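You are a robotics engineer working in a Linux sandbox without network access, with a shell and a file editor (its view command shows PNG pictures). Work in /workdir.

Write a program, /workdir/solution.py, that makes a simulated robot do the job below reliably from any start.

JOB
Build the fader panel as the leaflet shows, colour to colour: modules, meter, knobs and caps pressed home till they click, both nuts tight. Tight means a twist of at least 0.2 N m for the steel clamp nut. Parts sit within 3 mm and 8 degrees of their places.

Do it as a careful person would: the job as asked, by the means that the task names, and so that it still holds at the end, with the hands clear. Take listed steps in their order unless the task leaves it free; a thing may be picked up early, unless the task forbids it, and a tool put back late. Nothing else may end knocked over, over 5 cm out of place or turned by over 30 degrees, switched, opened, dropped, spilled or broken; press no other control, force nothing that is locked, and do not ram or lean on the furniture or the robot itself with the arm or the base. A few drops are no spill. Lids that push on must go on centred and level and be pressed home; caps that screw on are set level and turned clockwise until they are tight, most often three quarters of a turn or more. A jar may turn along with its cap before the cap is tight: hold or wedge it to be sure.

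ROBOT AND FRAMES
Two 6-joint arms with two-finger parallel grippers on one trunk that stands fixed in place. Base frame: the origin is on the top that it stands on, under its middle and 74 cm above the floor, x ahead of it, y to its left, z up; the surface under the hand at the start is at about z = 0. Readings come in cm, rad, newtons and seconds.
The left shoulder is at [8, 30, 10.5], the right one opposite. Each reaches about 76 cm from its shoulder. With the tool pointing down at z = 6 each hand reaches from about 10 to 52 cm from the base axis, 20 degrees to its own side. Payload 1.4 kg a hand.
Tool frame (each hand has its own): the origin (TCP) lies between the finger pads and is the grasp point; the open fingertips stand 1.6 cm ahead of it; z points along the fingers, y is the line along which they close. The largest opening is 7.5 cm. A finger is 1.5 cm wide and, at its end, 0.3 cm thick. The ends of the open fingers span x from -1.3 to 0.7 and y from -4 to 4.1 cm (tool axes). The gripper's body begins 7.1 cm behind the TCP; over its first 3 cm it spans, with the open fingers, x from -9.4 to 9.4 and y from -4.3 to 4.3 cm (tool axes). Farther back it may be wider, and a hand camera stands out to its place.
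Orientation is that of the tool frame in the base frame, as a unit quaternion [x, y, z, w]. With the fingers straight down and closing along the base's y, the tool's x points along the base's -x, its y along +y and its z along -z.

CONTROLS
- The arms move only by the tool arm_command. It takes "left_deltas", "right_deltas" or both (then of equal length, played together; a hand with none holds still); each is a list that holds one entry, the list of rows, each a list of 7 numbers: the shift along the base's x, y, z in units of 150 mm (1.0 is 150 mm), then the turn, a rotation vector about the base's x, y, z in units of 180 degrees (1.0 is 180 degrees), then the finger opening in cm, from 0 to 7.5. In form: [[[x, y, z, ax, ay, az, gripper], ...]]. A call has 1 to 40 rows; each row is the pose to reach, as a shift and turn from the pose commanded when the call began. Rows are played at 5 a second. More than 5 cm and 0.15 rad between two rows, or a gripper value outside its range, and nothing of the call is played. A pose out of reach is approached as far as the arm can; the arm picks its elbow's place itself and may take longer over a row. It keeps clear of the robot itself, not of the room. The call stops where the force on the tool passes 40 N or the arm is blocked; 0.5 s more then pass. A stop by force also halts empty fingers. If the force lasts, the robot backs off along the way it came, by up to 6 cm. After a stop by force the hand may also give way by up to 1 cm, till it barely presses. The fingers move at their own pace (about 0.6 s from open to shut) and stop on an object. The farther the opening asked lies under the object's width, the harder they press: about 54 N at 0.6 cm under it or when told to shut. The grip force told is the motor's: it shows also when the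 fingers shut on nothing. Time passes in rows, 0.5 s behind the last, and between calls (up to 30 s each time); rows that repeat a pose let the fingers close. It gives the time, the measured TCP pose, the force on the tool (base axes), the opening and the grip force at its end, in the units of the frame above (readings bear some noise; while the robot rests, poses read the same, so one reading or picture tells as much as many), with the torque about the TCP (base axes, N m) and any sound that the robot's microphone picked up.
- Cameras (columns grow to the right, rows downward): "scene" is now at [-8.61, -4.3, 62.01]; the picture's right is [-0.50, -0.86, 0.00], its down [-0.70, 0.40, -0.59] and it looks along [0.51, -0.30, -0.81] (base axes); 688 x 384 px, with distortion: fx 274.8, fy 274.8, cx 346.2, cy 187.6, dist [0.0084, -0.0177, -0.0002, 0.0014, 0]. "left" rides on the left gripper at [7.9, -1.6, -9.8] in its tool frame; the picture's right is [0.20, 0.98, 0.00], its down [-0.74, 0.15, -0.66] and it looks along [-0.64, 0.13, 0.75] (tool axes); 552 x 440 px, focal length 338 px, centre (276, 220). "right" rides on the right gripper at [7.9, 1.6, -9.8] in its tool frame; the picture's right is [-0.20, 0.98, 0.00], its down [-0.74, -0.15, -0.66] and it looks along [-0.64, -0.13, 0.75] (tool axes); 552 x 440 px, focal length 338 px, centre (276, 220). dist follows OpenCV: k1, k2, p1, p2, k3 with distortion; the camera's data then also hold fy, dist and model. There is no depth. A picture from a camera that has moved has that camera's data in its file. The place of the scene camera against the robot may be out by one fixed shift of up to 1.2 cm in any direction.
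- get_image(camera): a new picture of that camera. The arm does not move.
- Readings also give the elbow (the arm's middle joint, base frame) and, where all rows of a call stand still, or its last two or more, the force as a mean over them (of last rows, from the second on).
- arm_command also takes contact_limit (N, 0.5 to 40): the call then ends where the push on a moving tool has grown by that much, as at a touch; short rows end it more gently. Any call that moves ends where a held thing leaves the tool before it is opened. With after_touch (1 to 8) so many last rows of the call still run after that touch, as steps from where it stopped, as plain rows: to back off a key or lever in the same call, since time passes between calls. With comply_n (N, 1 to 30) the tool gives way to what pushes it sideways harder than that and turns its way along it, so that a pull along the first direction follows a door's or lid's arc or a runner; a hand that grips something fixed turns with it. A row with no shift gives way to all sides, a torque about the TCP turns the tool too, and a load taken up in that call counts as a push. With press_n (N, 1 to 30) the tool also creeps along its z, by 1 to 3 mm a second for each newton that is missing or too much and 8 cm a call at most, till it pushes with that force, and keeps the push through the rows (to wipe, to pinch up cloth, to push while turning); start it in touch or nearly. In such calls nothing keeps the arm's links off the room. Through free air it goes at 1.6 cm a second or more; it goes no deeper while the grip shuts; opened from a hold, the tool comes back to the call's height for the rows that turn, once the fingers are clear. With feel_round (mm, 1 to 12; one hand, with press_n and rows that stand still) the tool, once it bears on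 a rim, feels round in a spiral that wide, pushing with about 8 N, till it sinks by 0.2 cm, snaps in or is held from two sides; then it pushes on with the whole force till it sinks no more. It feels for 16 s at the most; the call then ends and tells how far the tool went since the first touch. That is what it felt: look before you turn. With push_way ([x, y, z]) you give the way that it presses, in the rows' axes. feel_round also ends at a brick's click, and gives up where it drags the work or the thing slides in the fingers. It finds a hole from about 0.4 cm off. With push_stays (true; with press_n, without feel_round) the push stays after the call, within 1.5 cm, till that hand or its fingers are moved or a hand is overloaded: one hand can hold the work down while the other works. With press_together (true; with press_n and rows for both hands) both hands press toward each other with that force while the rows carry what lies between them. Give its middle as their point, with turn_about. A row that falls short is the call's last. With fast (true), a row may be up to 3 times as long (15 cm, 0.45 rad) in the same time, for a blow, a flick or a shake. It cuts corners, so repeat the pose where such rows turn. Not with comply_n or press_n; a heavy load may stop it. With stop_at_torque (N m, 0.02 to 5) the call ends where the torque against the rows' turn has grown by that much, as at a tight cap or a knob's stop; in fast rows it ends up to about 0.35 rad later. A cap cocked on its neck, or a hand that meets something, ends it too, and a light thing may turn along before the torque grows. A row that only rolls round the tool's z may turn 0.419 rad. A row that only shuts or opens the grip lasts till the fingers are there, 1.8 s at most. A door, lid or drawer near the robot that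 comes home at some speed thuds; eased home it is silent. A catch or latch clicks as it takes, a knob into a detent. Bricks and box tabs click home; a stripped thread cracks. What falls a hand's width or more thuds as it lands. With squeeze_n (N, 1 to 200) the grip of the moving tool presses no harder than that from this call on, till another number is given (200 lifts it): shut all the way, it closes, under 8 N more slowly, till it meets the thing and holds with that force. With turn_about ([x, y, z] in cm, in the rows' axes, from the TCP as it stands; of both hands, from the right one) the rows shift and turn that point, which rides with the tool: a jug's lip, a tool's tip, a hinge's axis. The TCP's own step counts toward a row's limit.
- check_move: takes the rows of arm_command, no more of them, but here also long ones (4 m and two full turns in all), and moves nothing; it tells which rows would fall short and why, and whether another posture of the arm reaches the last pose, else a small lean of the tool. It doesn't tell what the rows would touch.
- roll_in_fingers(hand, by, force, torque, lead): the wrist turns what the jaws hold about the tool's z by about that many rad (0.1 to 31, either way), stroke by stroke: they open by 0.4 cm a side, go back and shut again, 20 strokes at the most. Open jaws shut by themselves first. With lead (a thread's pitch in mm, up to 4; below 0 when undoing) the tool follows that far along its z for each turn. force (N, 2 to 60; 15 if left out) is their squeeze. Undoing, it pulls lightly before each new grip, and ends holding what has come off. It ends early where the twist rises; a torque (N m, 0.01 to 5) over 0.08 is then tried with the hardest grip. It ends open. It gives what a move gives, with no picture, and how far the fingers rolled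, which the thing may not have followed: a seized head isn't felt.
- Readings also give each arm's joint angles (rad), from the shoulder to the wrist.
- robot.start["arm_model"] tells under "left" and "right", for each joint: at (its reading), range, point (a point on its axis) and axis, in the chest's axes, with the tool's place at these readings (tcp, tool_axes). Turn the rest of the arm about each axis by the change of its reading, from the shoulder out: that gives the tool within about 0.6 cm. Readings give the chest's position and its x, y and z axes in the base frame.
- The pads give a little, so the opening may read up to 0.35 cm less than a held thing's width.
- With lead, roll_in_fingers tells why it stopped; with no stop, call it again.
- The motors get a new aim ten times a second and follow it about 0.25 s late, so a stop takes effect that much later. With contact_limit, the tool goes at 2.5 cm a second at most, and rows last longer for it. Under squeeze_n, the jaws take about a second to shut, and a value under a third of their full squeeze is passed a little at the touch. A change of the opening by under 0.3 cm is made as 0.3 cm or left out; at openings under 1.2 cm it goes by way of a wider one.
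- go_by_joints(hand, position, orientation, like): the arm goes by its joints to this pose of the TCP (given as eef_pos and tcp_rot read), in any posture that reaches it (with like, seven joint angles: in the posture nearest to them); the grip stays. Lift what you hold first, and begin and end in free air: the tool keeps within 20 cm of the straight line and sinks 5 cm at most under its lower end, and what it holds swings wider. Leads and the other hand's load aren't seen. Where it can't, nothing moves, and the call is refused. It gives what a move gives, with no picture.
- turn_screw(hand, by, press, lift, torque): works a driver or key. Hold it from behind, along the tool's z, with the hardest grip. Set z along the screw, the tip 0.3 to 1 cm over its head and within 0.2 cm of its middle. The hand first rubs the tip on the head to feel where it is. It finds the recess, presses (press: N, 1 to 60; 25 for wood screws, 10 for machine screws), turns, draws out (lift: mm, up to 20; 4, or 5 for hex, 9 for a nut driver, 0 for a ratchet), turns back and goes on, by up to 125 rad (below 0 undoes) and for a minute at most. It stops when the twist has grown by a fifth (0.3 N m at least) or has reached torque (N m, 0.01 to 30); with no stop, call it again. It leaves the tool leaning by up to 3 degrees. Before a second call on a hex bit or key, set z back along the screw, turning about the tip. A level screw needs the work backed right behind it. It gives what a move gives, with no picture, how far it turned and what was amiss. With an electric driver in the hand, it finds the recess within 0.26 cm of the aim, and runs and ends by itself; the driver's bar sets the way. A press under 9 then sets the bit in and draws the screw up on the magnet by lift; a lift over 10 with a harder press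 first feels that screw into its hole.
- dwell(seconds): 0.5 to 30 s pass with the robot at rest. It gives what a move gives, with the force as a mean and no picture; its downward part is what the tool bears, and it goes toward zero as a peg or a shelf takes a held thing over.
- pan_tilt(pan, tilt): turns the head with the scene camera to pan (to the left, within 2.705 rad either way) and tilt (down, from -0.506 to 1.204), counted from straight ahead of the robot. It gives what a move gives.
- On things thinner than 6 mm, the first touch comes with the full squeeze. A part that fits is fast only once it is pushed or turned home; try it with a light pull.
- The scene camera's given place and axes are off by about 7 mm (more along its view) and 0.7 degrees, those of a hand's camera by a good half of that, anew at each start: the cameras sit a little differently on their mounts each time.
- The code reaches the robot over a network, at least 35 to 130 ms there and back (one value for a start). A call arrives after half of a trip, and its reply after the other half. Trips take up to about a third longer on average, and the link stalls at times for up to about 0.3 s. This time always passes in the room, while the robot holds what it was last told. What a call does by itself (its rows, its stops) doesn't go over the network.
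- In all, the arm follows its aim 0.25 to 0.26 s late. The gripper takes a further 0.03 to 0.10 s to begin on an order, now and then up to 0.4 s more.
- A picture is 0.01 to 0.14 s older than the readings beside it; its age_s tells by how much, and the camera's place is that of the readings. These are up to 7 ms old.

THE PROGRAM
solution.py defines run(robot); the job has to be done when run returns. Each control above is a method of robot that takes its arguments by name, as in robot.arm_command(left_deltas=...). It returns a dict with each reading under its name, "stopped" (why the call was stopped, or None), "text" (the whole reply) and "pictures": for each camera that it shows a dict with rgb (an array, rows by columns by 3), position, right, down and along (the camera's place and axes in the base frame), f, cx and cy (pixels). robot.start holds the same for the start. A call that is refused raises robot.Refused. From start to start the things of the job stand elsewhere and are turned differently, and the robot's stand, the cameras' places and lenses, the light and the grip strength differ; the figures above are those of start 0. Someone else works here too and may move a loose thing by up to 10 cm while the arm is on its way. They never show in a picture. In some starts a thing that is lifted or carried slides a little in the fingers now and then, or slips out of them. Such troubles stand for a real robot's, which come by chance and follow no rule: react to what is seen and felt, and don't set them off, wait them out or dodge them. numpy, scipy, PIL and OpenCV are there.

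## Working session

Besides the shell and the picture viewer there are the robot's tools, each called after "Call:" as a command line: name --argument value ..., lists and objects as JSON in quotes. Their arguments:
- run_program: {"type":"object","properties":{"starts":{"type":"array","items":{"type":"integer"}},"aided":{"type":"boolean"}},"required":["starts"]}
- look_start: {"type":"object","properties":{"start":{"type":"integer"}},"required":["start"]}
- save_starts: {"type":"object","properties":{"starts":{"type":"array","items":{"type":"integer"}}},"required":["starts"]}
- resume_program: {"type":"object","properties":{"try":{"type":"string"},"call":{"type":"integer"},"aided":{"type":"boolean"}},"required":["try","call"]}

Start 0 reads:
time_s: 0.0
left_eef_pos: [39.76, 29.43, 10.86]
left_tcp_rot: [-0.003, 1.0, -0.005, -0.006]
left_wrist_force: [-0.2, -0.2, 0.5]
left_wrist_torque: [0.0, 0.0, -0.03]
left_opening: 7.5
left_gripper_force: 0.0
left_joint angles: [0.01, 0.44, 0.0, 1.354, 1.36, 1.56, 0.014]
left_elbow: [19.21, 29.9, 34.4]
right_eef_pos: [23.07, -50.05, 12.21]
right_tcp_rot: [0.006, 1.0, -0.002, -0.007]
right_wrist_force: [-1.0, 0.6, 0.1]
right_wrist_torque: [0.0, 0.02, -0.02]
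right_opening: 7.5
right_gripper_force: 0.0
right_joint angles: [-0.747, 0.091, 0.0, 1.745, 1.314, 1.581, -0.735]
right_elbow: [9.2, -32.99, 36.78]
chest position: [0.01, -0.02, 10.5]
chest axes: [[1.0, 0.0, 0.0], [0.0, 1.0, 0.0], [0.0, 0.0, 1.0]]
head pan, tilt: [-0.527, 0.935]
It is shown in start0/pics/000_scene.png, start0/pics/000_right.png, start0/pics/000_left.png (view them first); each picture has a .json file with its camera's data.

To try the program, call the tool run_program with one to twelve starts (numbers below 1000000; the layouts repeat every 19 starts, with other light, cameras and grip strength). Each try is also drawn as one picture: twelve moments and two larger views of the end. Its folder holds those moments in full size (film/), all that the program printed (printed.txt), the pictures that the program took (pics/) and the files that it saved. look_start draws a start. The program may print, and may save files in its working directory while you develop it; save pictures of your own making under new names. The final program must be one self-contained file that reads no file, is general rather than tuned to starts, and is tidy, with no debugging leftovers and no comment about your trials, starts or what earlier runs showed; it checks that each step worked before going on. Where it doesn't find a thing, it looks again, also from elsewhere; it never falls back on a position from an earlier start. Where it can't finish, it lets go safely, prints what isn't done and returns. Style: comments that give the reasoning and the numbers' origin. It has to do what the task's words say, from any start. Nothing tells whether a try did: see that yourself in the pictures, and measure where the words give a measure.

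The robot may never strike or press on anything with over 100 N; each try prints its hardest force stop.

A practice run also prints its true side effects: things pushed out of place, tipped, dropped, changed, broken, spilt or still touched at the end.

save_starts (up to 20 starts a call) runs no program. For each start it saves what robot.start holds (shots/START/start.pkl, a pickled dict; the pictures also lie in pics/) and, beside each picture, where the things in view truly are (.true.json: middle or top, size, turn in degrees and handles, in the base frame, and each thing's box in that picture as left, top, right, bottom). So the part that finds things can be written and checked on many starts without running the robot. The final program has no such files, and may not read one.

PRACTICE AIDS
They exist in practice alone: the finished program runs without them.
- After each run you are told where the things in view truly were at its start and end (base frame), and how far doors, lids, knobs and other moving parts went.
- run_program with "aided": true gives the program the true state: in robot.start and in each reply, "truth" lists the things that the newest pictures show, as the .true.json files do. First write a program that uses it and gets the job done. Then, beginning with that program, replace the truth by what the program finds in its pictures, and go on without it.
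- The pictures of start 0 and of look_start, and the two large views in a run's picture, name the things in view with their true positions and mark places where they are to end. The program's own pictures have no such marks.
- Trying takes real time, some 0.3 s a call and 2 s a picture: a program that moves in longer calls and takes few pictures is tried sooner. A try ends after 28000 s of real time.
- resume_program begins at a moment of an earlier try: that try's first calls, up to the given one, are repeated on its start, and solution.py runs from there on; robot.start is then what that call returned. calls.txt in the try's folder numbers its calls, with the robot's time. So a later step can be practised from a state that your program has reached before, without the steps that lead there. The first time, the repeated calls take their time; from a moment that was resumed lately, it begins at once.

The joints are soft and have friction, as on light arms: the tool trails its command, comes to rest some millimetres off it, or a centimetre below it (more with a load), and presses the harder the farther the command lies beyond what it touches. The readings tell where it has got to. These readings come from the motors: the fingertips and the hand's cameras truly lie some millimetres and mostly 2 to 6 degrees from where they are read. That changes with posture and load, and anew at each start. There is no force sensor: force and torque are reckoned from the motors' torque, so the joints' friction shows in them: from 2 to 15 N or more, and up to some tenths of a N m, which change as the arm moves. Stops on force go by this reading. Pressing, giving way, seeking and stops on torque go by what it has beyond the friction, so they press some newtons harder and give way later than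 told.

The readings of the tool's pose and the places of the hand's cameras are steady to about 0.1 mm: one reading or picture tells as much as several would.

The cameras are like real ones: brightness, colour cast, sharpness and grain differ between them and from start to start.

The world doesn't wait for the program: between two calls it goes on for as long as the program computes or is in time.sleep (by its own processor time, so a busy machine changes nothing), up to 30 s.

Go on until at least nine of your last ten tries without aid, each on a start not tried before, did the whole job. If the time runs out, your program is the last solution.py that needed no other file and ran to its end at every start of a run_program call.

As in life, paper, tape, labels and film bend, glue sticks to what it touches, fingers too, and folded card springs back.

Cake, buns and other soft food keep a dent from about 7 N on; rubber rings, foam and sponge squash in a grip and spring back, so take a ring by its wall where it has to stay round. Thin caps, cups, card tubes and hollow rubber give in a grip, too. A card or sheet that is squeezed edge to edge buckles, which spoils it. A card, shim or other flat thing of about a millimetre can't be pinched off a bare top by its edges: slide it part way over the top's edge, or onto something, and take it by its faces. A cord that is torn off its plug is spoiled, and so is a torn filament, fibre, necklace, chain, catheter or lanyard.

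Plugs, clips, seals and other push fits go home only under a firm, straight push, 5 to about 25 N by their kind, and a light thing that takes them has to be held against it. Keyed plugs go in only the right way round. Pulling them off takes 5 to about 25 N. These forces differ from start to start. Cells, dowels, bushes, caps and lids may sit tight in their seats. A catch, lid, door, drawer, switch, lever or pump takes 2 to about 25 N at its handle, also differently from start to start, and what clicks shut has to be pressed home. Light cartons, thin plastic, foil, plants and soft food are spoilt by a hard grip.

```bash
cd /workdir; ls -laR . | head -50; cat start0/pics/*.json; nproc; free -g; python3 -c "import cv2, scipy, numpy; print(cv2.__version__, scipy.__version__, numpy.__version__)"; python3 --version; pip list 2>/dev/null
```

```text
.:
total 16
drwxr-xr-x  4 agent agent 4096 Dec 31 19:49 .
drwxr-xr-x 22 root  root  4096 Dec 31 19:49 ..
drwxr-xr-x  2 agent agent 4096 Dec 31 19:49 pics
drwxr-xr-x  3 agent agent 4096 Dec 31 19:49 start0

./pics:
total 8
drwxr-xr-x 2 agent agent 4096 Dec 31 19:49 .
drwxr-xr-x 4 agent agent 4096 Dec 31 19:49 ..

./start0:
total 12
drwxr-xr-x 3 agent agent 4096 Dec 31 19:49 .
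drwxr-xr-x 4 agent agent 4096 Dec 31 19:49 ..
drwxr-xr-x 2 agent agent 4096 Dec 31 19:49 pics

./start0/pics:
total 1052
drwxr-xr-x 2 agent agent   4096 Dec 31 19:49 .
drwxr-xr-x 3 agent agent   4096 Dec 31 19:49 ..
-rw-r--r-- 1 agent agent    195 Jan  1  1970 000_left.json
-rw-r--r-- 1 agent agent 308290 Jan  1  1970 000_left.png
-rw-r--r-- 1 agent agent    197 Jan  1  1970 000_right.json
-rw-r--r-- 1 agent agent 323392 Jan  1  1970 000_right.png
-rw-r--r-- 1 agent agent    273 Jan  1  1970 000_scene.json
-rw-r--r-- 1 agent agent 419895 Jan  1  1970 000_scene.png
{"position": [32.07, 27.91, 20.8], "right": [-0.2069, 0.9783, -0.0085], "down": [0.7454, 0.1632, 0.6463], "along": [0.6337, 0.1274, -0.7631], "f": 338.1, "cx": 276.0, "cy": 220.0, "age_s": 0.051}{"position": [15.28, -48.24, 22.18], "right": [0.2145, 0.9768, -0.0062], "down": [0.7456, -0.1596, 0.647], "along": [0.6309, -0.1434, -0.7624], "f": 338.1, "cx": 276.0, "cy": 220.0, "age_s": 0.038}{"position": [-8.61, -4.3, 62.01], "right": [-0.5026, -0.8645, 0.0], "down": [-0.6962, 0.4048, -0.5929], "along": [0.5126, -0.298, -0.8053], "f": 274.8, "cx": 346.2, "cy": 187.6, "fy": 274.8, "dist": [0.0084, -0.0177, -0.0002, 0.0014, 0], "model": "radial", "age_s": 0.051}2
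               total        used        free      shared  buff/cache   available
Mem:               3           0           3           0           0           3
Swap:              0           0           0
4.12.0 1.16.1 2.3.5
Python 3.13.15
```

View /workdir/start0/pics/000_scene.png

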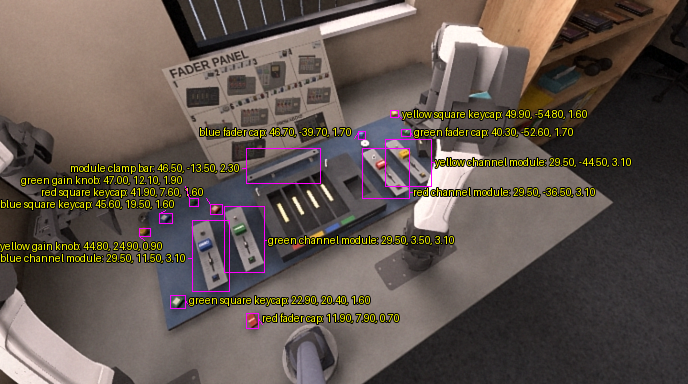

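View /workdir/start0/pics/000_right.png

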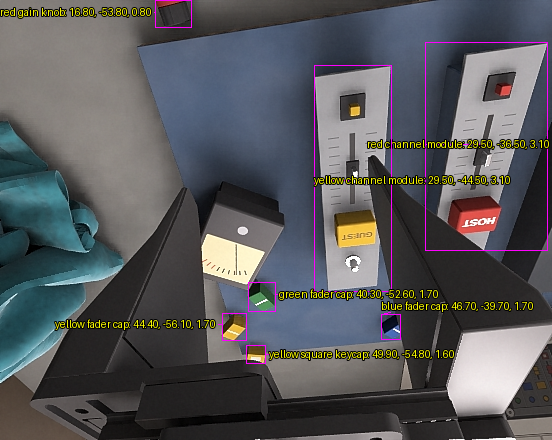

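View /workdir/start0/pics/000_left.png

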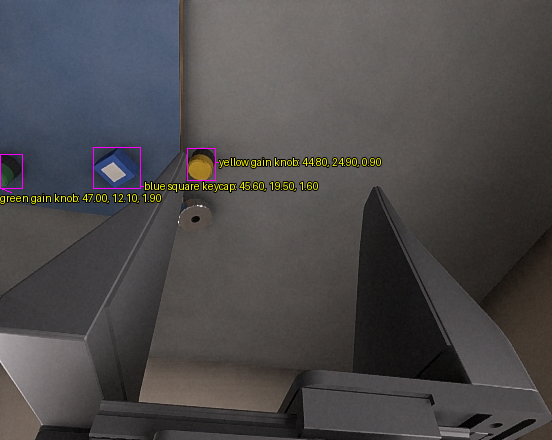

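Call:
save_starts --starts '[0,1,2,3,4,5,6,7,8,9,10,11,12,13,14,15,16,17,18]'

```text
shots/0: start.pkl, pics/000_scene.true.json, pics/000_right.true.json, pics/000_left.true.json
shots/1: start.pkl, pics/000_scene.true.json, pics/000_right.true.json, pics/000_left.true.json
shots/2: start.pkl, pics/000_scene.true.json, pics/000_right.true.json, pics/000_left.true.json
shots/3: start.pkl, pics/000_scene.true.json, pics/000_right.true.json, pics/000_left.true.json
shots/4: start.pkl, pics/000_scene.true.json, pics/000_right.true.json, pics/000_left.true.json
shots/5: start.pkl, pics/000_scene.true.json, pics/000_right.true.json, pics/000_left.true.json
shots/6: start.pkl, pics/000_scene.true.json, pics/000_right.true.json, pics/000_left.true.json
shots/7: start.pkl, pics/000_scene.true.json, pics/000_right.true.json, pics/000_left.true.json
shots/8: start.pkl, pics/000_scene.true.json, pics/000_right.true.json, pics/000_left.true.json
shots/9: start.pkl, pics/000_scene.true.json, pics/000_right.true.json, pics/000_left.true.json
shots/10: start.pkl, pics/000_scene.true.json, pics/000_right.true.json, pics/000_left.true.json
shots/11: start.pkl, pics/000_scene.true.json, pics/000_right.true.json, pics/000_left.true.json
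shots/12: start.pkl, pics/000_scene.true.json, pics/000_right.true.json, pics/000_left.true.json
shots/13: start.pkl, pics/000_scene.true.json, pics/000_right.true.json, pics/000_left.true.json
shots/14: start.pkl, pics/000_scene.true.json, pics/000_right.true.json, pics/000_left.true.json
shots/15: start.pkl, pics/000_scene.true.json, pics/000_right.true.json, pics/000_left.true.json
shots/16: start.pkl, pics/000_scene.true.json, pics/000_right.true.json, pics/000_left.true.json
shots/17: start.pkl, pics/000_scene.true.json, pics/000_right.true.json, pics/000_left.true.json
shots/18: start.pkl, pics/000_scene.true.json, pics/000_right.true.json, pics/000_left.true.json
```

Call:
look_start --start 1

```text
time_s: 0.0
left_eef_pos: [39.77, 29.42, 11.43]
left_tcp_rot: [-0.004, 1.0, -0.006, -0.006]
left_wrist_force: [-0.1, -0.4, -0.1]
left_wrist_torque: [-0.01, -0.02, 0.03]
left_opening: 7.5
left_gripper_force: 0.0
left_joint angles: [0.009, 0.44, 0.0, 1.332, 1.382, 1.559, 0.016]
left_elbow: [19.19, 29.92, 34.4]
right_eef_pos: [39.76, -29.47, 12.19]
right_tcp_rot: [0.003, 1.0, 0.006, -0.011]
right_wrist_force: [-0.8, -0.7, -0.6]
right_wrist_torque: [0.0, 0.01, -0.01]
right_opening: 7.5
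right_gripper_force: 0.1
right_joint angles: [0.007, 0.452, 0.0, 1.285, 1.428, 1.559, 0.012]
right_elbow: [19.5, -29.91, 34.21]
chest position: [-0.0, 0.01, 10.5]
chest axes: [[1.0, 0.0, 0.0], [0.0, 1.0, 0.0], [0.0, 0.0, 1.0]]
head pan, tilt: [-0.243, 1.075]
pictures: runs/002_start1/pics/000_scene.png, runs/002_start1/pics/000_right.png, runs/002_start1/pics/000_left.png
```

```bash
cd /workdir; ls -R shots/0 runs; for c in scene left right; do echo; echo $c; cat shots/0/pics/000_$c.true.json; done; python3 -c "
import pickle
d=pickle.load(open('shots/0/start.pkl','rb'))
for k,v in d.items():
    if k=='pictures':
        for c,p in v.items(): print(c,{a:(b if a!='rgb' else b.shape) for a,b in p.items()})
    else: print(k,':',v)
"
```

```text
runs:
002_start1

runs/002_start1:
pics

runs/002_start1/pics:
000_left.json
000_left.png
000_right.json
000_right.png
000_scene.json
000_scene.png

shots/0:
pics
start.pkl

shots/0/pics:
000_left.json
000_left.png
000_left.true.json
000_right.json
000_right.png
000_right.true.json
000_scene.json
000_scene.png
000_scene.true.json

scene
{"time_s": 0.0, "things": [{"name": "module clamp bar", "centre": [46.5, -13.5, 2.3], "size": [21.6, 2.0, 0.9], "yaw": -90.0, "tilt": 0, "foot_top_z": [1.8, 2.7], "box": [246, 148, 320, 183]}, {"name": "red channel module", "centre": [29.5, -36.5, 3.1], "size": [4.1, 17.2, 4.2], "yaw": -90.0, "tilt": 0, "foot_top_z": [1.0, 5.2], "box": [362, 148, 409, 198]}, {"name": "red gain knob", "centre": [16.8, -53.8, 0.8], "size": [1.6, 1.6, 1.7], "yaw": 94.0, "tilt": 90, "foot_top_z": [-0.2, 1.7]}, {"name": "red fader cap", "centre": [11.9, 7.9, 0.7], "size": [1.4, 2.4, 1.3], "yaw": -85.0, "tilt": 0, "foot_top_z": [0.0, 1.3], "box": [246, 313, 258, 328]}, {"name": "red square keycap", "centre": [41.9, 7.6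, 1.6], "size": [1.9, 1.9, 1.1], "yaw": -147.0, "tilt": 0, "foot_top_z": [1.0, 2.1], "box": [210, 204, 222, 214]}, {"name": "yellow channel module", "centre": [29.5, -44.5, 3.1], "size": [4.1, 17.2, 4.2], "yaw": -90.0, "tilt": 0, "foot_top_z": [1.0, 5.2], "box": [385, 139, 431, 186]}, {"name": "yellow gain knob", "centre": [44.8, 24.9, 0.9], "size": [1.6, 1.6, 1.7], "yaw": 49.0, "tilt": 0, "foot_top_z": [0.0, 1.7], "box": [139, 228, 150, 236]}, {"name": "yellow fader cap", "centre": [44.4, -56.1, 1.7], "size": [1.4, 2.4, 1.3], "yaw": 49.0, "tilt": 0, "foot_top_z": [1.0, 2.3]}, {"name": "yellow square keycap", "centre": [49.9, -54.8, 1.6], "size": [1.9, 1.9, 1.1], "yaw": -16.0, "tilt": 0, "foot_top_z": [1.0, 2.1], "box": [390, 110, 398, 117]}, {"name": "blue channel module", "centre": [29.5, 11.5, 3.1], "size": [4.1, 17.2, 4.2], "yaw": -90.0, "tilt": 0, "foot_top_z": [1.0, 5.2], "box": [192, 220, 229, 291]}, {"name": "blue fader cap", "centre": [46.7, -39.7, 1.7], "size": [1.4, 2.4, 1.3], "yaw": 44.0, "tilt": 0, "foot_top_z": [1.0, 2.3], "box": [358, 131, 365, 139]}, {"name": "blue square keycap", "centre": [45.6, 19.5, 1.6], "size": [1.9, 1.9, 1.1], "yaw": 130.0, "tilt": 0, "foot_top_z": [1.0, 2.1], "box": [159, 213, 172, 223]}, {"name": "green channel module", "centre": [29.5, 3.5, 3.1], "size": [4.1, 17.2, 4.2], "yaw": -90.0, "tilt": 0, "foot_top_z": [1.0, 5.2], "box": [224, 206, 264, 272]}, {"name": "green gain knob", "centre": [47.0, 12.1, 1.9], "size": [1.6, 1.6, 1.7], "yaw": -18.0, "tilt": 0, "foot_top_z": [1.0, 2.7], "box": [189, 198, 198, 206]}, {"name": "green fader cap", "centre": [40.3, -52.6, 1.7], "size": [1.4, 2.4, 1.3], "yaw": 116.0, "tilt": 0, "foot_top_z": [1.0, 2.3], "box": [401, 129, 410, 136]}, {"name": "green square keycap", "centre": [22.9, 20.4, 1.6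], "size": [1.9, 1.9, 1.1], "yaw": -57.0, "tilt": 0, "foot_top_z": [1.0, 2.1], "box": [170, 295, 185, 308]}]}
left
{"time_s": 0.0, "things": [{"name": "module clamp bar", "centre": [46.5, -13.5, 2.3], "size": [21.6, 2.0, 0.9], "yaw": -90.0, "tilt": 0, "foot_top_z": [1.8, 2.7]}, {"name": "red channel module", "centre": [29.5, -36.5, 3.1], "size": [4.1, 17.2, 4.2], "yaw": -90.0, "tilt": 0, "foot_top_z": [1.0, 5.2]}, {"name": "red gain knob", "centre": [16.8, -53.8, 0.8], "size": [1.6, 1.6, 1.7], "yaw": 94.0, "tilt": 90, "foot_top_z": [-0.2, 1.7]}, {"name": "red fader cap", "centre": [11.9, 7.9, 0.7], "size": [1.4, 2.4, 1.3], "yaw": -85.0, "tilt": 0, "foot_top_z": [0.0, 1.3]}, {"name": "red square keycap", "centre": [41.9, 7.6, 1.6], "size": [1.9, 1.9, 1.1], "yaw": -147.0, "tilt": 0, "foot_top_z": [1.0, 2.1]}, {"name": "yellow channel module", "centre": [29.5, -44.5, 3.1], "size": [4.1, 17.2, 4.2], "yaw": -90.0, "tilt": 0, "foot_top_z": [1.0, 5.2]}, {"name": "yellow gain knob", "centre": [44.8, 24.9, 0.9], "size": [1.6, 1.6, 1.7], "yaw": 49.0, "tilt": 0, "foot_top_z": [0.0, 1.7], "box": [187, 148, 215, 180]}, {"name": "yellow fader cap", "centre": [44.4, -56.1, 1.7], "size": [1.4, 2.4, 1.3], "yaw": 49.0, "tilt": 0, "foot_top_z": [1.0, 2.3]}, {"name": "yellow square keycap", "centre": [49.9, -54.8, 1.6], "size": [1.9, 1.9, 1.1], "yaw": -16.0, "tilt": 0, "foot_top_z": [1.0, 2.1]}, {"name": "blue channel module", "centre": [29.5, 11.5, 3.1], "size": [4.1, 17.2, 4.2], "yaw": -90.0, "tilt": 0, "foot_top_z": [1.0, 5.2]}, {"name": "blue fader cap", "centre": [46.7, -39.7, 1.7], "size": [1.4, 2.4, 1.3], "yaw": 44.0, "tilt": 0, "foot_top_z": [1.0, 2.3]}, {"name": "blue square keycap", "centre": [45.6, 19.5, 1.6], "size": [1.9, 1.9, 1.1], "yaw": 130.0, "tilt": 0, "foot_top_z": [1.0,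 2.1], "box": [93, 147, 140, 188]}, {"name": "green channel module", "centre": [29.5, 3.5, 3.1], "size": [4.1, 17.2, 4.2], "yaw": -90.0, "tilt": 0, "foot_top_z": [1.0, 5.2]}, {"name": "green gain knob", "centre": [47.0, 12.1, 1.9], "size": [1.6, 1.6, 1.7], "yaw": -18.0, "tilt": 0, "foot_top_z": [1.0, 2.7], "box": [0, 154, 22, 188]}, {"name": "green fader cap", "centre": [40.3, -52.6, 1.7], "size": [1.4, 2.4, 1.3], "yaw": 116.0, "tilt": 0, "foot_top_z": [1.0, 2.3]}, {"name": "green square keycap", "centre": [22.9, 20.4, 1.6], "size": [1.9, 1.9, 1.1], "yaw": -57.0, "tilt": 0, "foot_top_z": [1.0, 2.1]}]}
right
{"time_s": 0.0, "things": [{"name": "module clamp bar", "centre": [46.5, -13.5, 2.3], "size": [21.6, 2.0, 0.9], "yaw": -90.0, "tilt": 0, "foot_top_z": [1.8, 2.7]}, {"name": "red channel module", "centre": [29.5, -36.5, 3.1], "size": [4.1, 17.2, 4.2], "yaw": -90.0, "tilt": 0, "foot_top_z": [1.0, 5.2], "box": [425, 42, 547, 250]}, {"name": "red gain knob", "centre": [16.8, -53.8, 0.8], "size": [1.6, 1.6, 1.7], "yaw": 94.0, "tilt": 90, "foot_top_z": [-0.2, 1.7], "box": [155, 0, 191, 27]}, {"name": "red fader cap", "centre": [11.9, 7.9, 0.7], "size": [1.4, 2.4, 1.3], "yaw": -85.0, "tilt": 0, "foot_top_z": [0.0, 1.3]}, {"name": "red square keycap", "centre": [41.9, 7.6, 1.6], "size": [1.9, 1.9, 1.1], "yaw": -147.0, "tilt": 0, "foot_top_z": [1.0, 2.1]}, {"name": "yellow channel module", "centre": [29.5, -44.5, 3.1], "size": [4.1, 17.2, 4.2], "yaw": -90.0, "tilt": 0, "foot_top_z": [1.0, 5.2], "box": [314, 65, 391, 291]}, {"name": "yellow gain knob", "centre": [44.8, 24.9, 0.9], "size": [1.6, 1.6, 1.7], "yaw": 49.0, "tilt": 0, "foot_top_z": [0.0, 1.7]}, {"name": "yellow fader cap", "centre": [44.4, -56.1, 1.7], "size": [1.4, 2.4, 1.3], "yaw": 49.0, "tilt": 0, "foot_top_z": [1.0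, 2.3], "box": [222, 313, 246, 340]}, {"name": "yellow square keycap", "centre": [49.9, -54.8, 1.6], "size": [1.9, 1.9, 1.1], "yaw": -16.0, "tilt": 0, "foot_top_z": [1.0, 2.1], "box": [246, 345, 265, 363]}, {"name": "blue channel module", "centre": [29.5, 11.5, 3.1], "size": [4.1, 17.2, 4.2], "yaw": -90.0, "tilt": 0, "foot_top_z": [1.0, 5.2]}, {"name": "blue fader cap", "centre": [46.7, -39.7, 1.7], "size": [1.4, 2.4, 1.3], "yaw": 44.0, "tilt": 0, "foot_top_z": [1.0, 2.3], "box": [381, 314, 400, 339]}, {"name": "blue square keycap", "centre": [45.6, 19.5, 1.6], "size": [1.9, 1.9, 1.1], "yaw": 130.0, "tilt": 0, "foot_top_z": [1.0, 2.1]}, {"name": "green channel module", "centre": [29.5, 3.5, 3.1], "size": [4.1, 17.2, 4.2], "yaw": -90.0, "tilt": 0, "foot_top_z": [1.0, 5.2]}, {"name": "green gain knob", "centre": [47.0, 12.1, 1.9], "size": [1.6, 1.6, 1.7], "yaw": -18.0, "tilt": 0, "foot_top_z": [1.0, 2.7]}, {"name": "green fader cap", "centre": [40.3, -52.6, 1.7], "size": [1.4, 2.4, 1.3], "yaw": 116.0, "tilt": 0, "foot_top_z": [1.0, 2.3], "box": [248, 282, 275, 311]}, {"name": "green square keycap", "centre": [22.9, 20.4, 1.6], "size": [1.9, 1.9, 1.1], "yaw": -57.0, "tilt": 0, "foot_top_z": [1.0, 2.1]}]}stopped : None
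text : time_s: 0.0
left_eef_pos: [39.76, 29.43, 10.86]
left_tcp_rot: [-0.003, 1.0, -0.005, -0.006]
left_wrist_force: [-0.2, -0.2, 0.5]
left_wrist_torque: [0.0, 0.0, -0.03]
left_opening: 7.5
left_gripper_force: 0.0
left_joint angles: [0.01, 0.44, 0.0, 1.354, 1.36, 1.56, 0.014]
left_elbow: [19.21, 29.9, 34.4]
right_eef_pos: [23.07, -50.05, 12.21]
right_tcp_rot: [0.006, 1.0, -0.002, -0.007]
right_wrist_force: [-1.0, 0.6, 0.1]
right_wrist_torque: [0.0, 0.02, -0.02]
right_opening: 7.5
right_gripper_force: 0.0
right_joint angles: [-0.747, 0.091, 0.0, 1.745, 1.314, 1.581, -0.735]
right_elbow: [9.2, -32.99, 36.78]
chest position: [0.01, -0.02, 10.5]
chest axes: [[1.0, 0.0, 0.0], [0.0, 1.0, 0.0], [0.0, 0.0, 1.0]]
head pan, tilt: [-0.527, 0.935]
time_s : 0.0
left_eef_pos : [39.76, 29.43, 10.86]
left_tcp_rot : [-0.003, 1.0, -0.005, -0.006]
left_wrist_force : [-0.2, -0.2, 0.5]
left_wrist_torque : [0.0, 0.0, -0.03]
left_opening : 7.5
left_gripper_force : 0.0
left_joint angles : [0.01, 0.44, 0.0, 1.354, 1.36, 1.56, 0.014]
left_elbow : [19.21, 29.9, 34.4]
right_eef_pos : [23.07, -50.05, 12.21]
right_tcp_rot : [0.006, 1.0, -0.002, -0.007]
right_wrist_force : [-1.0, 0.6, 0.1]
right_wrist_torque : [0.0, 0.02, -0.02]
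right_opening : 7.5
right_gripper_force : 0.0
right_joint angles : [-0.747, 0.091, 0.0, 1.745, 1.314, 1.581, -0.735]
right_elbow : [9.2, -32.99, 36.78]
chest position : [0.01, -0.02, 10.5]
chest axes : [[1.0, 0.0, 0.0], [0.0, 1.0, 0.0], [0.0, 0.0, 1.0]]
head pan, tilt : [-0.527, 0.935]
scene {'position': array([-8.61, -4.3 , 62.01]), 'right': array([-0.5026, -0.8645,  0.    ]), 'down': array([-0.6962,  0.4048, -0.5929]), 'along': array([ 0.5126, -0.298 , -0.8053]), 'f': 274.8, 'cx': 346.2, 'cy': 187.6, 'fy': 274.8, 'dist': array([ 0.0084, -0.0177, -0.0002,  0.0014,  0.    ]), 'model': 'radial', 'age_s': 0.051, 'rgb': (384, 688, 3)}
right {'position': array([ 15.28, -48.24,  22.18]), 'right': array([ 0.2145,  0.9768, -0.0062]), 'down': array([ 0.7456, -0.1596,  0.647 ]), 'along': array([ 0.6309, -0.1434, -0.7624]), 'f': 338.1, 'cx': 276.0, 'cy': 220.0, 'age_s': 0.038, 'rgb': (440, 552, 3)}
left {'position': array([32.07, 27.91, 20.8 ]), 'right': array([-0.2069,  0.9783, -0.0085]), 'down': array([0.7454, 0.1632, 0.6463]), 'along': array([ 0.6337,  0.1274, -0.7631]), 'f': 338.1, 'cx': 276.0, 'cy': 220.0, 'age_s': 0.051, 'rgb': (440, 552, 3)}
arm_model : {'left': {'at': [0.0096, 0.43912, 0.0, 1.35368, 1.35996, 1.55998, 0.01414], 'range': [[-2.58309, 3.01942], [-1.53589, 2.05949], [0.0, 0.0], [0.03491, 3.05433], [-1.53589, 1.53589], [0.03491, 3.10669], [-2.05949, 2.05949]], 'point': [[6.0, 30.0, -4.09], [8.0, 29.98, 0.0], [8.0, 29.98, 0.0], [19.22, 29.87, 23.9], [44.44, 29.63, 24.36], [48.31, 29.59, 16.91], [44.32, 29.59, 13.43]], 'axis': [[0.0, 0.0, -1.0], [0.0097, 1.0, 0.0], [0.0, 0.0, 0.0], [0.0097, 1.0, 0.0], [0.0097, 1.0, 0.0], [0.9999, -0.0097, -0.0113], [0.0114, 0.0108, 0.9999]], 'slides': [False, False, False, False, False, False, False], 'tcp': [39.77, 29.43, 0.38],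 'tool_axes': [[-0.9999, -0.0044, 0.0114], [-0.0045, 0.9999, -0.0107], [-0.0114, -0.0108, -0.9999]]}, 'right': {'at': [-0.7463, 0.09128, 0.0, 1.74446, 1.31371, 1.58197, -0.73461], 'range': [[-2.58309, 3.01942], [-1.53589, 2.05949], [0.0, 0.0], [0.03491, 3.05433], [-1.53589, 1.53589], [0.03491, 3.10669], [-2.05949, 2.05949]], 'point': [[6.0, -30.0, -4.09], [7.47, -31.36, 0.0], [7.47, -31.36, 0.0], [9.24, -32.99, 26.29], [27.75, -50.11, 25.67], [30.6, -52.75, 18.24], [27.66, -50.08, 14.74]], 'axis': [[0.0, 0.0, 1.0], [0.679, 0.7342, 0.0], [0.0, 0.0, 0.0], [0.679, 0.7342, 0.0], [0.679, 0.7342, 0.0], [-0.7342, 0.6789, 0.0079], [-0.0134, -0.0028, -0.9999]], 'slides': [False, False, False, False, False, False, False], 'tcp': [23.08, -50.07, 1.7], 'tool_axes': [[-0.9998, 0.0117, 0.0133], [0.0116, 0.9999, -0.003], [-0.0134, -0.0028, -0.9999]]}}
```

View /workdir/runs/002_start1/pics/000_scene.png

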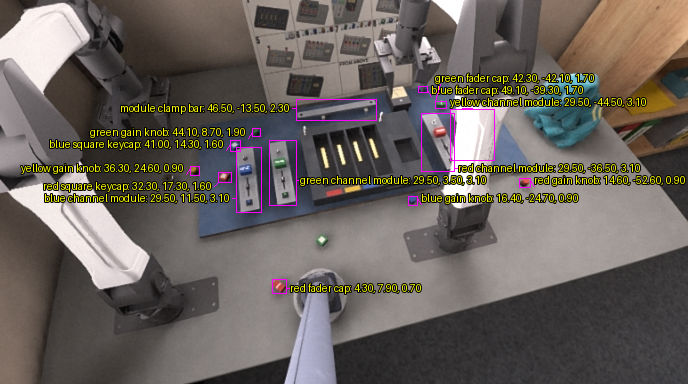

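```bash
cd /workdir; ls; mkdir -p dev view; cat > dev/mont.py <<'E'
import sys, cv2, numpy as np
def mont(files, out, cols=3, scale=1.0, labels=None):
    ims=[cv2.imread(f) if isinstance(f,str) else f for f in files]
    h=max(i.shape[0] for i in ims); w=max(i.shape[1] for i in ims)
    rows=(len(ims)+cols-1)//cols
    M=np.zeros((rows*h,cols*w,3),np.uint8)
    for k,i in enumerate(ims):
        i=i.copy()
        lab = labels[k] if labels else (files[k][-28:] if isinstance(files[k],str) else '')
        cv2.putText(i,str(lab),(3,13),0,0.45,(0,255,255),1)
        M[(k//cols)*h:(k//cols)*h+i.shape[0],(k%cols)*w:(k%cols)*w+i.shape[1]]=i
    if scale!=1: M=cv2.resize(M,None,fx=scale,fy=scale,interpolation=cv2.INTER_CUBIC if scale>1 else cv2.INTER_AREA)
    cv2.imwrite(out,M)
if __name__=='__main__':
    mont(sys.argv[4:],sys.argv[1],int(sys.argv[2]),float(sys.argv[3]))
E
python3 dev/mont.py view/a.png 3 1 shots/{0,1,2,3,4,5,6,7,8}/pics/000_scene.png
python3 dev/mont.py view/b.png 3 1 shots/{9,10,11,12,13,14,15,16,17,18}/pics/000_scene.png
python3 - <<'E'
import json
for s in range(19):
    d=json.load(open(f'/workdir/shots/{s}/pics/000_scene.true.json'))
    print(s,len(d['things']))
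    print('   '+'; '.join(f"{t['name'].replace(' channel','').replace('square ','').replace('gain ','')} {t['centre']} y{t['yaw']:.0f}"+(f" T{t['tilt']}" if t['tilt'] else '') for t in d['things']))
E
```

```text
pics
runs
shots
start0
0 16
   module clamp bar [46.5, -13.5, 2.3] y-90; red module [29.5, -36.5, 3.1] y-90; red knob [16.8, -53.8, 0.8] y94 T90; red fader cap [11.9, 7.9, 0.7] y-85; red keycap [41.9, 7.6, 1.6] y-147; yellow module [29.5, -44.5, 3.1] y-90; yellow knob [44.8, 24.9, 0.9] y49; yellow fader cap [44.4, -56.1, 1.7] y49; yellow keycap [49.9, -54.8, 1.6] y-16; blue module [29.5, 11.5, 3.1] y-90; blue fader cap [46.7, -39.7, 1.7] y44; blue keycap [45.6, 19.5, 1.6] y130; green module [29.5, 3.5, 3.1] y-90; green knob [47.0, 12.1, 1.9] y-18; green fader cap [40.3, -52.6, 1.7] y116; green keycap [22.9, 20.4, 1.6] y-57
1 16
   module clamp bar [46.5, -13.5, 2.3] y-90; red module [29.5, -36.5, 3.1] y-90; red knob [14.6, -52.6, 0.9] y-47; red fader cap [4.3, 7.9, 0.7] y131; red keycap [32.3, 17.3, 1.6] y-120; yellow module [29.5, -44.5, 3.1] y-90; yellow knob [36.3, 24.6, 0.9] y-164; yellow fader cap [49.9, -54.3, 1.7] y-27; yellow keycap [45.6, -52.8, 1.6] y146; blue module [29.5, 11.5, 3.1] y-90; blue knob [16.4, -24.7, 0.9] y40; blue fader cap [49.1, -39.3, 1.7] y171; blue keycap [41.0, 14.3, 1.6] y-149; green module [29.5, 3.5, 3.1] y-90; green knob [44.1, 8.7, 1.9] y101; green fader cap [42.3, -42.1, 1.7] y-12
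2 16
   module clamp bar [46.5, -13.5, 2.3] y-90; red module [29.5, -36.5, 3.1] y-90; red fader cap [11.5, 4.8, 0.7] y-144; red keycap [30.0, 23.2, 1.6] y-96; yellow module [29.5, -44.5, 3.1] y-90; yellow knob [40.3, 22.0, 1.9] y-115; yellow fader cap [39.0, -49.3, 1.7] y-99; yellow keycap [49.3, -39.1, 1.6] y-57; blue module [29.5, 11.5, 3.1] y-90; blue fader cap [40.9, -45.8, 1.7] y-57; blue keycap [34.1, 33.1, 0.6] y-16; green module [29.5, 3.5, 3.1] y-90; green knob [47.1, 26.0, 0.9] y-156; green fader cap [46.1, -54.2, 1.7] y69; green keycap [7.0, 6.9, 0.6] y-108; needle meter [45.7, -30.5, 2.8] y-90
3 16
   module clamp bar [46.5, -23.5, 2.3] y-90; red module [29.5, -46.5, 3.1] y-90; red knob [14.7, -44.4, 0.9] y-25; red fader cap [5.9, 8.0, 0.7] y61; red keycap [48.5, -0.2, 1.6] y-8; yellow module [29.5, -54.5, 3.1] y-90; yellow knob [34.2, 13.2, 1.9] y-13; yellow fader cap [48.2, -46.2, 1.7] y-7; blue module [29.5, 1.5, 3.1] y-90; blue knob [13.9, -56.5, 0.9] y151; blue fader cap [29.5, -64.8, 1.7] y-81; blue keycap [44.5, -1.1, 1.6] y35; green module [29.5, -6.5, 3.1] y-90; green knob [48.8, 13.0, 1.9] y8; green fader cap [39.8, -62.6, 1.7] y-126; green keycap [7.8, -8.6, 0.6] y148
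4 16
   module clamp bar [46.5, -8.5, 2.3] y-90; red module [30.5, -29.4, 3.1] y93; red knob [13.9, -23.8, 0.9] y28; red fader cap [13.0, 16.6, 0.7] y77; red keycap [51.4, 15.1, 1.0] y-77 T90; yellow module [29.5, -39.5, 3.1] y-90; yellow knob [47.9, 19.9, 1.9] y-8; yellow fader cap [41.5, -35.2, 1.7] y-80; yellow keycap [48.0, -37.7, 1.6] y107; blue module [29.5, 16.5, 3.1] y-90; blue fader cap [46.5, -42.0, 1.7] y86; blue keycap [30.1, 38.5, 0.6] y12; green module [29.5, 8.5, 3.1] y-90; green knob [50.2, 25.8, 1.9] y106; green fader cap [41.9, -48.8, 1.7] y-43; green keycap [16.8, 7.3, 1.0] y4 T90
5 16
   module clamp bar [46.5, -3.5, 2.3] y-90; red module [29.5, -26.5, 3.1] y-90; red knob [14.9, -23.2, 0.9] y130; red fader cap [13.0, 10.6, 0.7] y-169; red keycap [43.5, 39.8, 0.6] y-150; yellow module [34.4, -39.7, 3.1] y-22; yellow knob [40.6, 15.5, 1.9] y-87; yellow fader cap [42.9, -13.5, 1.7] y-160; yellow keycap [42.2, -47.7, 1.0] y-111 T90; blue module [29.5, 21.5, 3.1] y-90; blue knob [14.4, -19.4, 0.9] y-130; blue fader cap [46.9, -30.8, 1.7] y34; blue keycap [40.6, 21.8, 1.6] y-75; green module [29.5, 13.5, 3.1] y-90; green knob [41.6, 35.2, 0.9] y-103; green fader cap [52.4, -45.6, 0.7] y-151 T90
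6 16
   module clamp bar [46.5, -13.5, 2.3] y-90; red module [29.5, -36.5, 3.1] y-90; red fader cap [11.4, 4.1, 0.7] y-107; red keycap [43.5, 3.5, 1.6] y-90; yellow module [29.5, -44.5, 3.1] y-90; yellow knob [49.2, 22.3, 1.9] y-147; yellow fader cap [42.5, -39.1, 1.7] y-45; blue module [29.5, 11.5, 3.1] y-90; blue knob [16.8, -50.7, 0.8] y92 T90; blue keycap [30.7, 27.5, 0.6] y167; green module [29.5, 3.5, 3.1] y-90; green knob [36.9, 24.5, 0.9] y93; green fader cap [46.1, -52.5, 1.7] y33; green keycap [11.4, 16.3, 0.6] y30; needle meter [45.7, -30.5, 2.8] y-90; steel clamp nut [37.5, 33.8, 0.7] y110
7 16
   module clamp bar [46.5, -13.5, 2.3] y-90; red module [29.5, -36.5, 3.1] y-90; red knob [26.7, -49.4, 1.9] y-58; red fader cap [13.7, 6.2, 0.7] y135; red keycap [32.8, 31.5, 0.6] y17; yellow module [29.5, -44.5, 3.1] y-90; yellow knob [50.3, 7.1, 1.9] y75; yellow fader cap [36.2, -52.8, 1.7] y-39; yellow keycap [46.7, -51.1, 1.6] y-25; blue module [29.5, 11.5, 3.1] y-90; blue knob [16.9, -33.8, 0.8] y-91 T90; blue fader cap [51.5, -48.8, 1.2] y114 T28; blue keycap [45.8, 24.5, 1.0] y80 T90; green module [29.5, 3.5, 3.1] y-90; green knob [45.4, 27.6, 0.9] y-10; green fader cap [45.7, -56.4, 1.7] y-135
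8 16
   module clamp bar [46.5, -3.5, 2.3] y-90; red module [29.5, -26.5, 3.1] y-90; red fader cap [3.0, 11.0, 0.7] y0; red keycap [38.6, 39.6, 0.6] y-26; yellow module [29.5, -34.5, 3.1] y-90; yellow knob [40.2, 34.8, 0.9] y9; yellow fader cap [32.1, -39.8, 1.7] y171; yellow keycap [40.3, -45.3, 1.6] y94; blue module [29.5, 21.5, 3.1] y-90; blue fader cap [47.7, -44.3, 1.7] y1; blue keycap [33.1, 29.1, 1.6] y-180; green module [29.5, 13.5, 3.1] y-90; green knob [46.6, 29.5, 1.9] y-94; green fader cap [37.0, -44.5, 1.7] y-9; green keycap [15.8, 13.5, 0.6] y73; needle meter [45.5, -25.3, 2.8] y81
9 16
   module clamp bar [46.5, -13.5, 2.3] y-90; red module [29.5, -36.5, 3.1] y-90; red knob [20.6, -49.5, 1.9] y82; red fader cap [11.7, 8.0, 0.7] y168; red keycap [41.5, 24.8, 1.0] y-103 T90; yellow module [29.5, -44.5, 3.1] y-90; yellow knob [40.7, 13.0, 1.9] y-96; yellow fader cap [43.9, -43.0, 1.7] y82; yellow keycap [49.8, -54.5, 1.6] y-76; blue module [29.5, 11.5, 3.1] y-90; blue knob [22.3, -56.0, 1.9] y-52; blue fader cap [49.9, -24.9, 1.7] y24; blue keycap [49.1, 29.5, 0.6] y33; green module [29.5, 3.5, 3.1] y-90; green knob [50.1, 7.6, 1.9] y168; green keycap [17.8, 6.5, 1.2] y126 T33
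10 16
   module clamp bar [41.5, -8.5, 2.3] y-90; red module [24.5, -31.5, 3.1] y-90; red knob [12.2, -47.8, 0.8] y-89 T90; red fader cap [-0.5, 15.4, 0.7] y64; red keycap [31.4, 21.0, 1.6] y-71; yellow module [24.5, -39.5, 3.1] y-90; yellow knob [35.5, 34.1, 0.9] y21; yellow fader cap [36.3, -34.4, 1.7] y139; yellow keycap [47.0, -49.2, 1.0] y-113 T90; blue module [24.5, 16.5, 3.1] y-90; blue knob [11.7, -17.7, 0.9] y96; blue fader cap [44.2, -33.3, 1.7] y80; blue keycap [29.8, 35.0, 0.6] y61; green module [24.5, 8.5, 3.1] y-90; green knob [41.1, 14.5, 1.9] y158; green fader cap [39.8, -48.2, 1.7] y57
11 16
   module clamp bar [46.5, 6.5, 2.3] y-90; red module [29.5, -16.5, 3.1] y-90; red knob [20.0, -31.7, 1.9] y125; red fader cap [17.1, 31.0, 0.7] y114 T90; red keycap [46.7, 24.1, 1.6] y83; yellow module [29.5, -24.5, 3.1] y-90; yellow knob [46.4, 46.3, 0.9] y169; yellow fader cap [49.5, -31.0, 1.7] y80; yellow keycap [42.1, -18.0, 1.6] y-21; blue module [29.5, 31.5, 3.1] y-90; blue knob [16.7, -14.4, 0.9] y-31; blue fader cap [40.8, -36.2, 1.7] y-146; blue keycap [50.1, 36.8, 1.6] y156; green module [29.5, 23.5, 3.1] y-90; green knob [51.4, 30.5, 0.8] y-99 T86; green fader cap [32.3, -35.1, 1.7] y118
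12 16
   module clamp bar [46.5, -23.5, 2.3] y-90; red module [29.5, -46.5, 3.1] y-90; red knob [16.1, -48.7, 0.9] y82; red fader cap [5.7, -10.4, 0.7] y-46; red keycap [39.3, 21.0, 0.6] y-148; yellow module [35.0, -57.1, 3.1] y93; yellow knob [43.8, 11.6, 1.9] y-97; yellow fader cap [41.9, -65.1, 1.7] y158; yellow keycap [38.3, -65.8, 1.6] y-36; blue module [29.5, 1.5, 3.1] y-90; blue knob [27.8, -50.9, 1.9] y-75; blue fader cap [49.9, -54.3, 1.7] y80; blue keycap [39.1, 6.3, 1.6] y43; green module [29.5, -6.5, 3.1] y-90; green knob [47.4, 1.1, 1.9] y0; green keycap [10.5, 3.1, 0.6] y-112
13 16
   module clamp bar [46.5, -13.5, 2.3] y-90; red module [29.5, -36.5, 3.1] y-90; red knob [16.7, -57.3, 0.9] y-19; red fader cap [9.4, 15.9, 0.7] y71; red keycap [47.8, 13.4, 1.6] y8; yellow module [29.5, -44.5, 3.1] y-90; yellow knob [41.1, 17.3, 1.9] y-171; yellow fader cap [38.2, -58.3, 0.7] y-74 T90; yellow keycap [51.5, -48.1, 1.0] y3 T36; blue module [29.5, 11.5, 3.1] y-90; blue fader cap [47.5, -45.6, 1.7] y-92; blue keycap [34.7, 25.0, 1.0] y163 T90; green module [29.5, 3.5, 3.1] y-90; green knob [43.5, 8.6, 1.9] y-21; green fader cap [47.0, -52.6, 1.7] y-94; green keycap [8.8, 9.0, 0.6] y58
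14 16
   module clamp bar [46.5, -13.5, 2.3] y-90; red module [29.5, -36.5, 3.1] y-90; red fader cap [7.3, 10.9, 0.7] y-165; red keycap [39.5, 22.9, 1.6] y164; yellow module [29.5, -44.5, 3.1] y-90; yellow knob [47.3, 8.8, 1.9] y48; yellow fader cap [43.6, -48.4, 1.7] y149; yellow keycap [46.6, -55.3, 1.6] y-163; blue module [29.5, 11.5, 3.1] y-90; blue knob [18.9, -51.5, 1.9] y44; blue fader cap [47.3, -43.1, 1.7] y121; blue keycap [52.2, 8.3, 1.0] y85 T90; green module [29.5, 3.5, 3.1] y-90; green knob [45.3, 17.9, 1.9] y-179; green keycap [17.7, 14.8, 1.1] y125 T30; needle meter [45.7, -30.5, 2.8] y-90
15 16
   module clamp bar [46.5, -13.5, 2.3] y-90; red module [29.5, -36.5, 3.1] y-90; red fader cap [12.3, 17.2, 0.7] y114; red keycap [36.0, 19.7, 1.6] y94; yellow module [29.5, -44.5, 3.1] y-90; yellow knob [39.9, 23.2, 1.9] y3; yellow fader cap [52.2, -51.5, 0.7] y28 T90; yellow keycap [49.4, -47.2, 1.6] y166; blue module [29.5, 11.5, 3.1] y-90; blue knob [13.6, -52.4, 0.9] y53; blue fader cap [39.4, -57.3, 1.3] y-24 T32; blue keycap [34.9, 32.2, 0.6] y150; green module [29.5, 3.5, 3.1] y-90; green knob [46.7, 16.4, 1.9] y-42; green fader cap [47.7, -53.8, 1.7] y-4; green keycap [17.5, 6.9, 1.0] y-175 T37
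16 16
   module clamp bar [46.5, -13.5, 2.3] y-90; red module [29.5, -36.5, 3.1] y-90; red knob [14.3, -24.4, 0.9] y-22; red fader cap [13.1, 16.8, 0.7] y59; red keycap [36.0, 31.8, 0.6] y-60; yellow module [29.5, -44.5, 3.1] y-90; yellow knob [48.0, 2.1, 1.9] y-88; yellow fader cap [28.6, -55.9, 1.7] y-121; yellow keycap [43.4, -52.4, 1.6] y-159; blue module [29.5, 11.5, 3.1] y-90; blue fader cap [48.0, -52.7, 1.7] y-65; blue keycap [39.8, 27.1, 0.6] y36; green module [29.5, 3.5, 3.1] y-90; green knob [31.0, 28.6, 0.9] y9; green fader cap [40.9, -40.7, 1.7] y-13; green keycap [10.5, 11.3, 0.6] y9
17 16
   module clamp bar [46.5, -8.5, 2.3] y-90; red module [29.5, -31.5, 3.1] y-90; red knob [22.4, -50.6, 1.9] y-32; red fader cap [7.9, 18.0, 0.7] y-141; red keycap [38.4, 30.0, 1.0] y69 T90; yellow module [29.5, -39.5, 3.1] y-90; yellow knob [44.2, 26.7, 1.9] y86; yellow fader cap [47.8, -30.8, 1.7] y-54; yellow keycap [48.7, -48.5, 1.6] y-16; blue module [29.5, 16.5, 3.1] y-90; blue fader cap [36.8, -45.8, 1.7] y58; blue keycap [44.1, 16.6, 1.6] y-121; green module [29.5, 8.5, 3.1] y-90; green knob [36.5, 21.8, 1.9] y-139; green keycap [20.8, 22.0, 1.6] y68; needle meter [45.7, -25.5, 2.8] y-90
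18 16
   module clamp bar [46.5, -13.5, 2.3] y-90; red module [29.5, -36.5, 3.1] y-90; red knob [26.4, -52.6, 1.9] y-148; red fader cap [15.0, -3.5, 0.7] y83; red keycap [38.2, 21.8, 1.6] y-92; yellow module [29.5, -44.5, 3.1] y-90; yellow knob [36.3, 25.7, 0.9] y-111; yellow fader cap [42.9, -15.1, 1.7] y150; yellow keycap [46.6, -48.5, 1.6] y82; blue module [29.5, 11.5, 3.1] y-90; blue fader cap [43.3, -41.4, 1.7] y32; blue keycap [52.0, 19.0, 1.0] y-12 T90; green module [29.5, 3.5, 3.1] y-90; green knob [30.3, 29.1, 0.9] y-85; green fader cap [49.4, -41.8, 1.7] y113; green keycap [6.2, 12.2, 0.6] y-20
```

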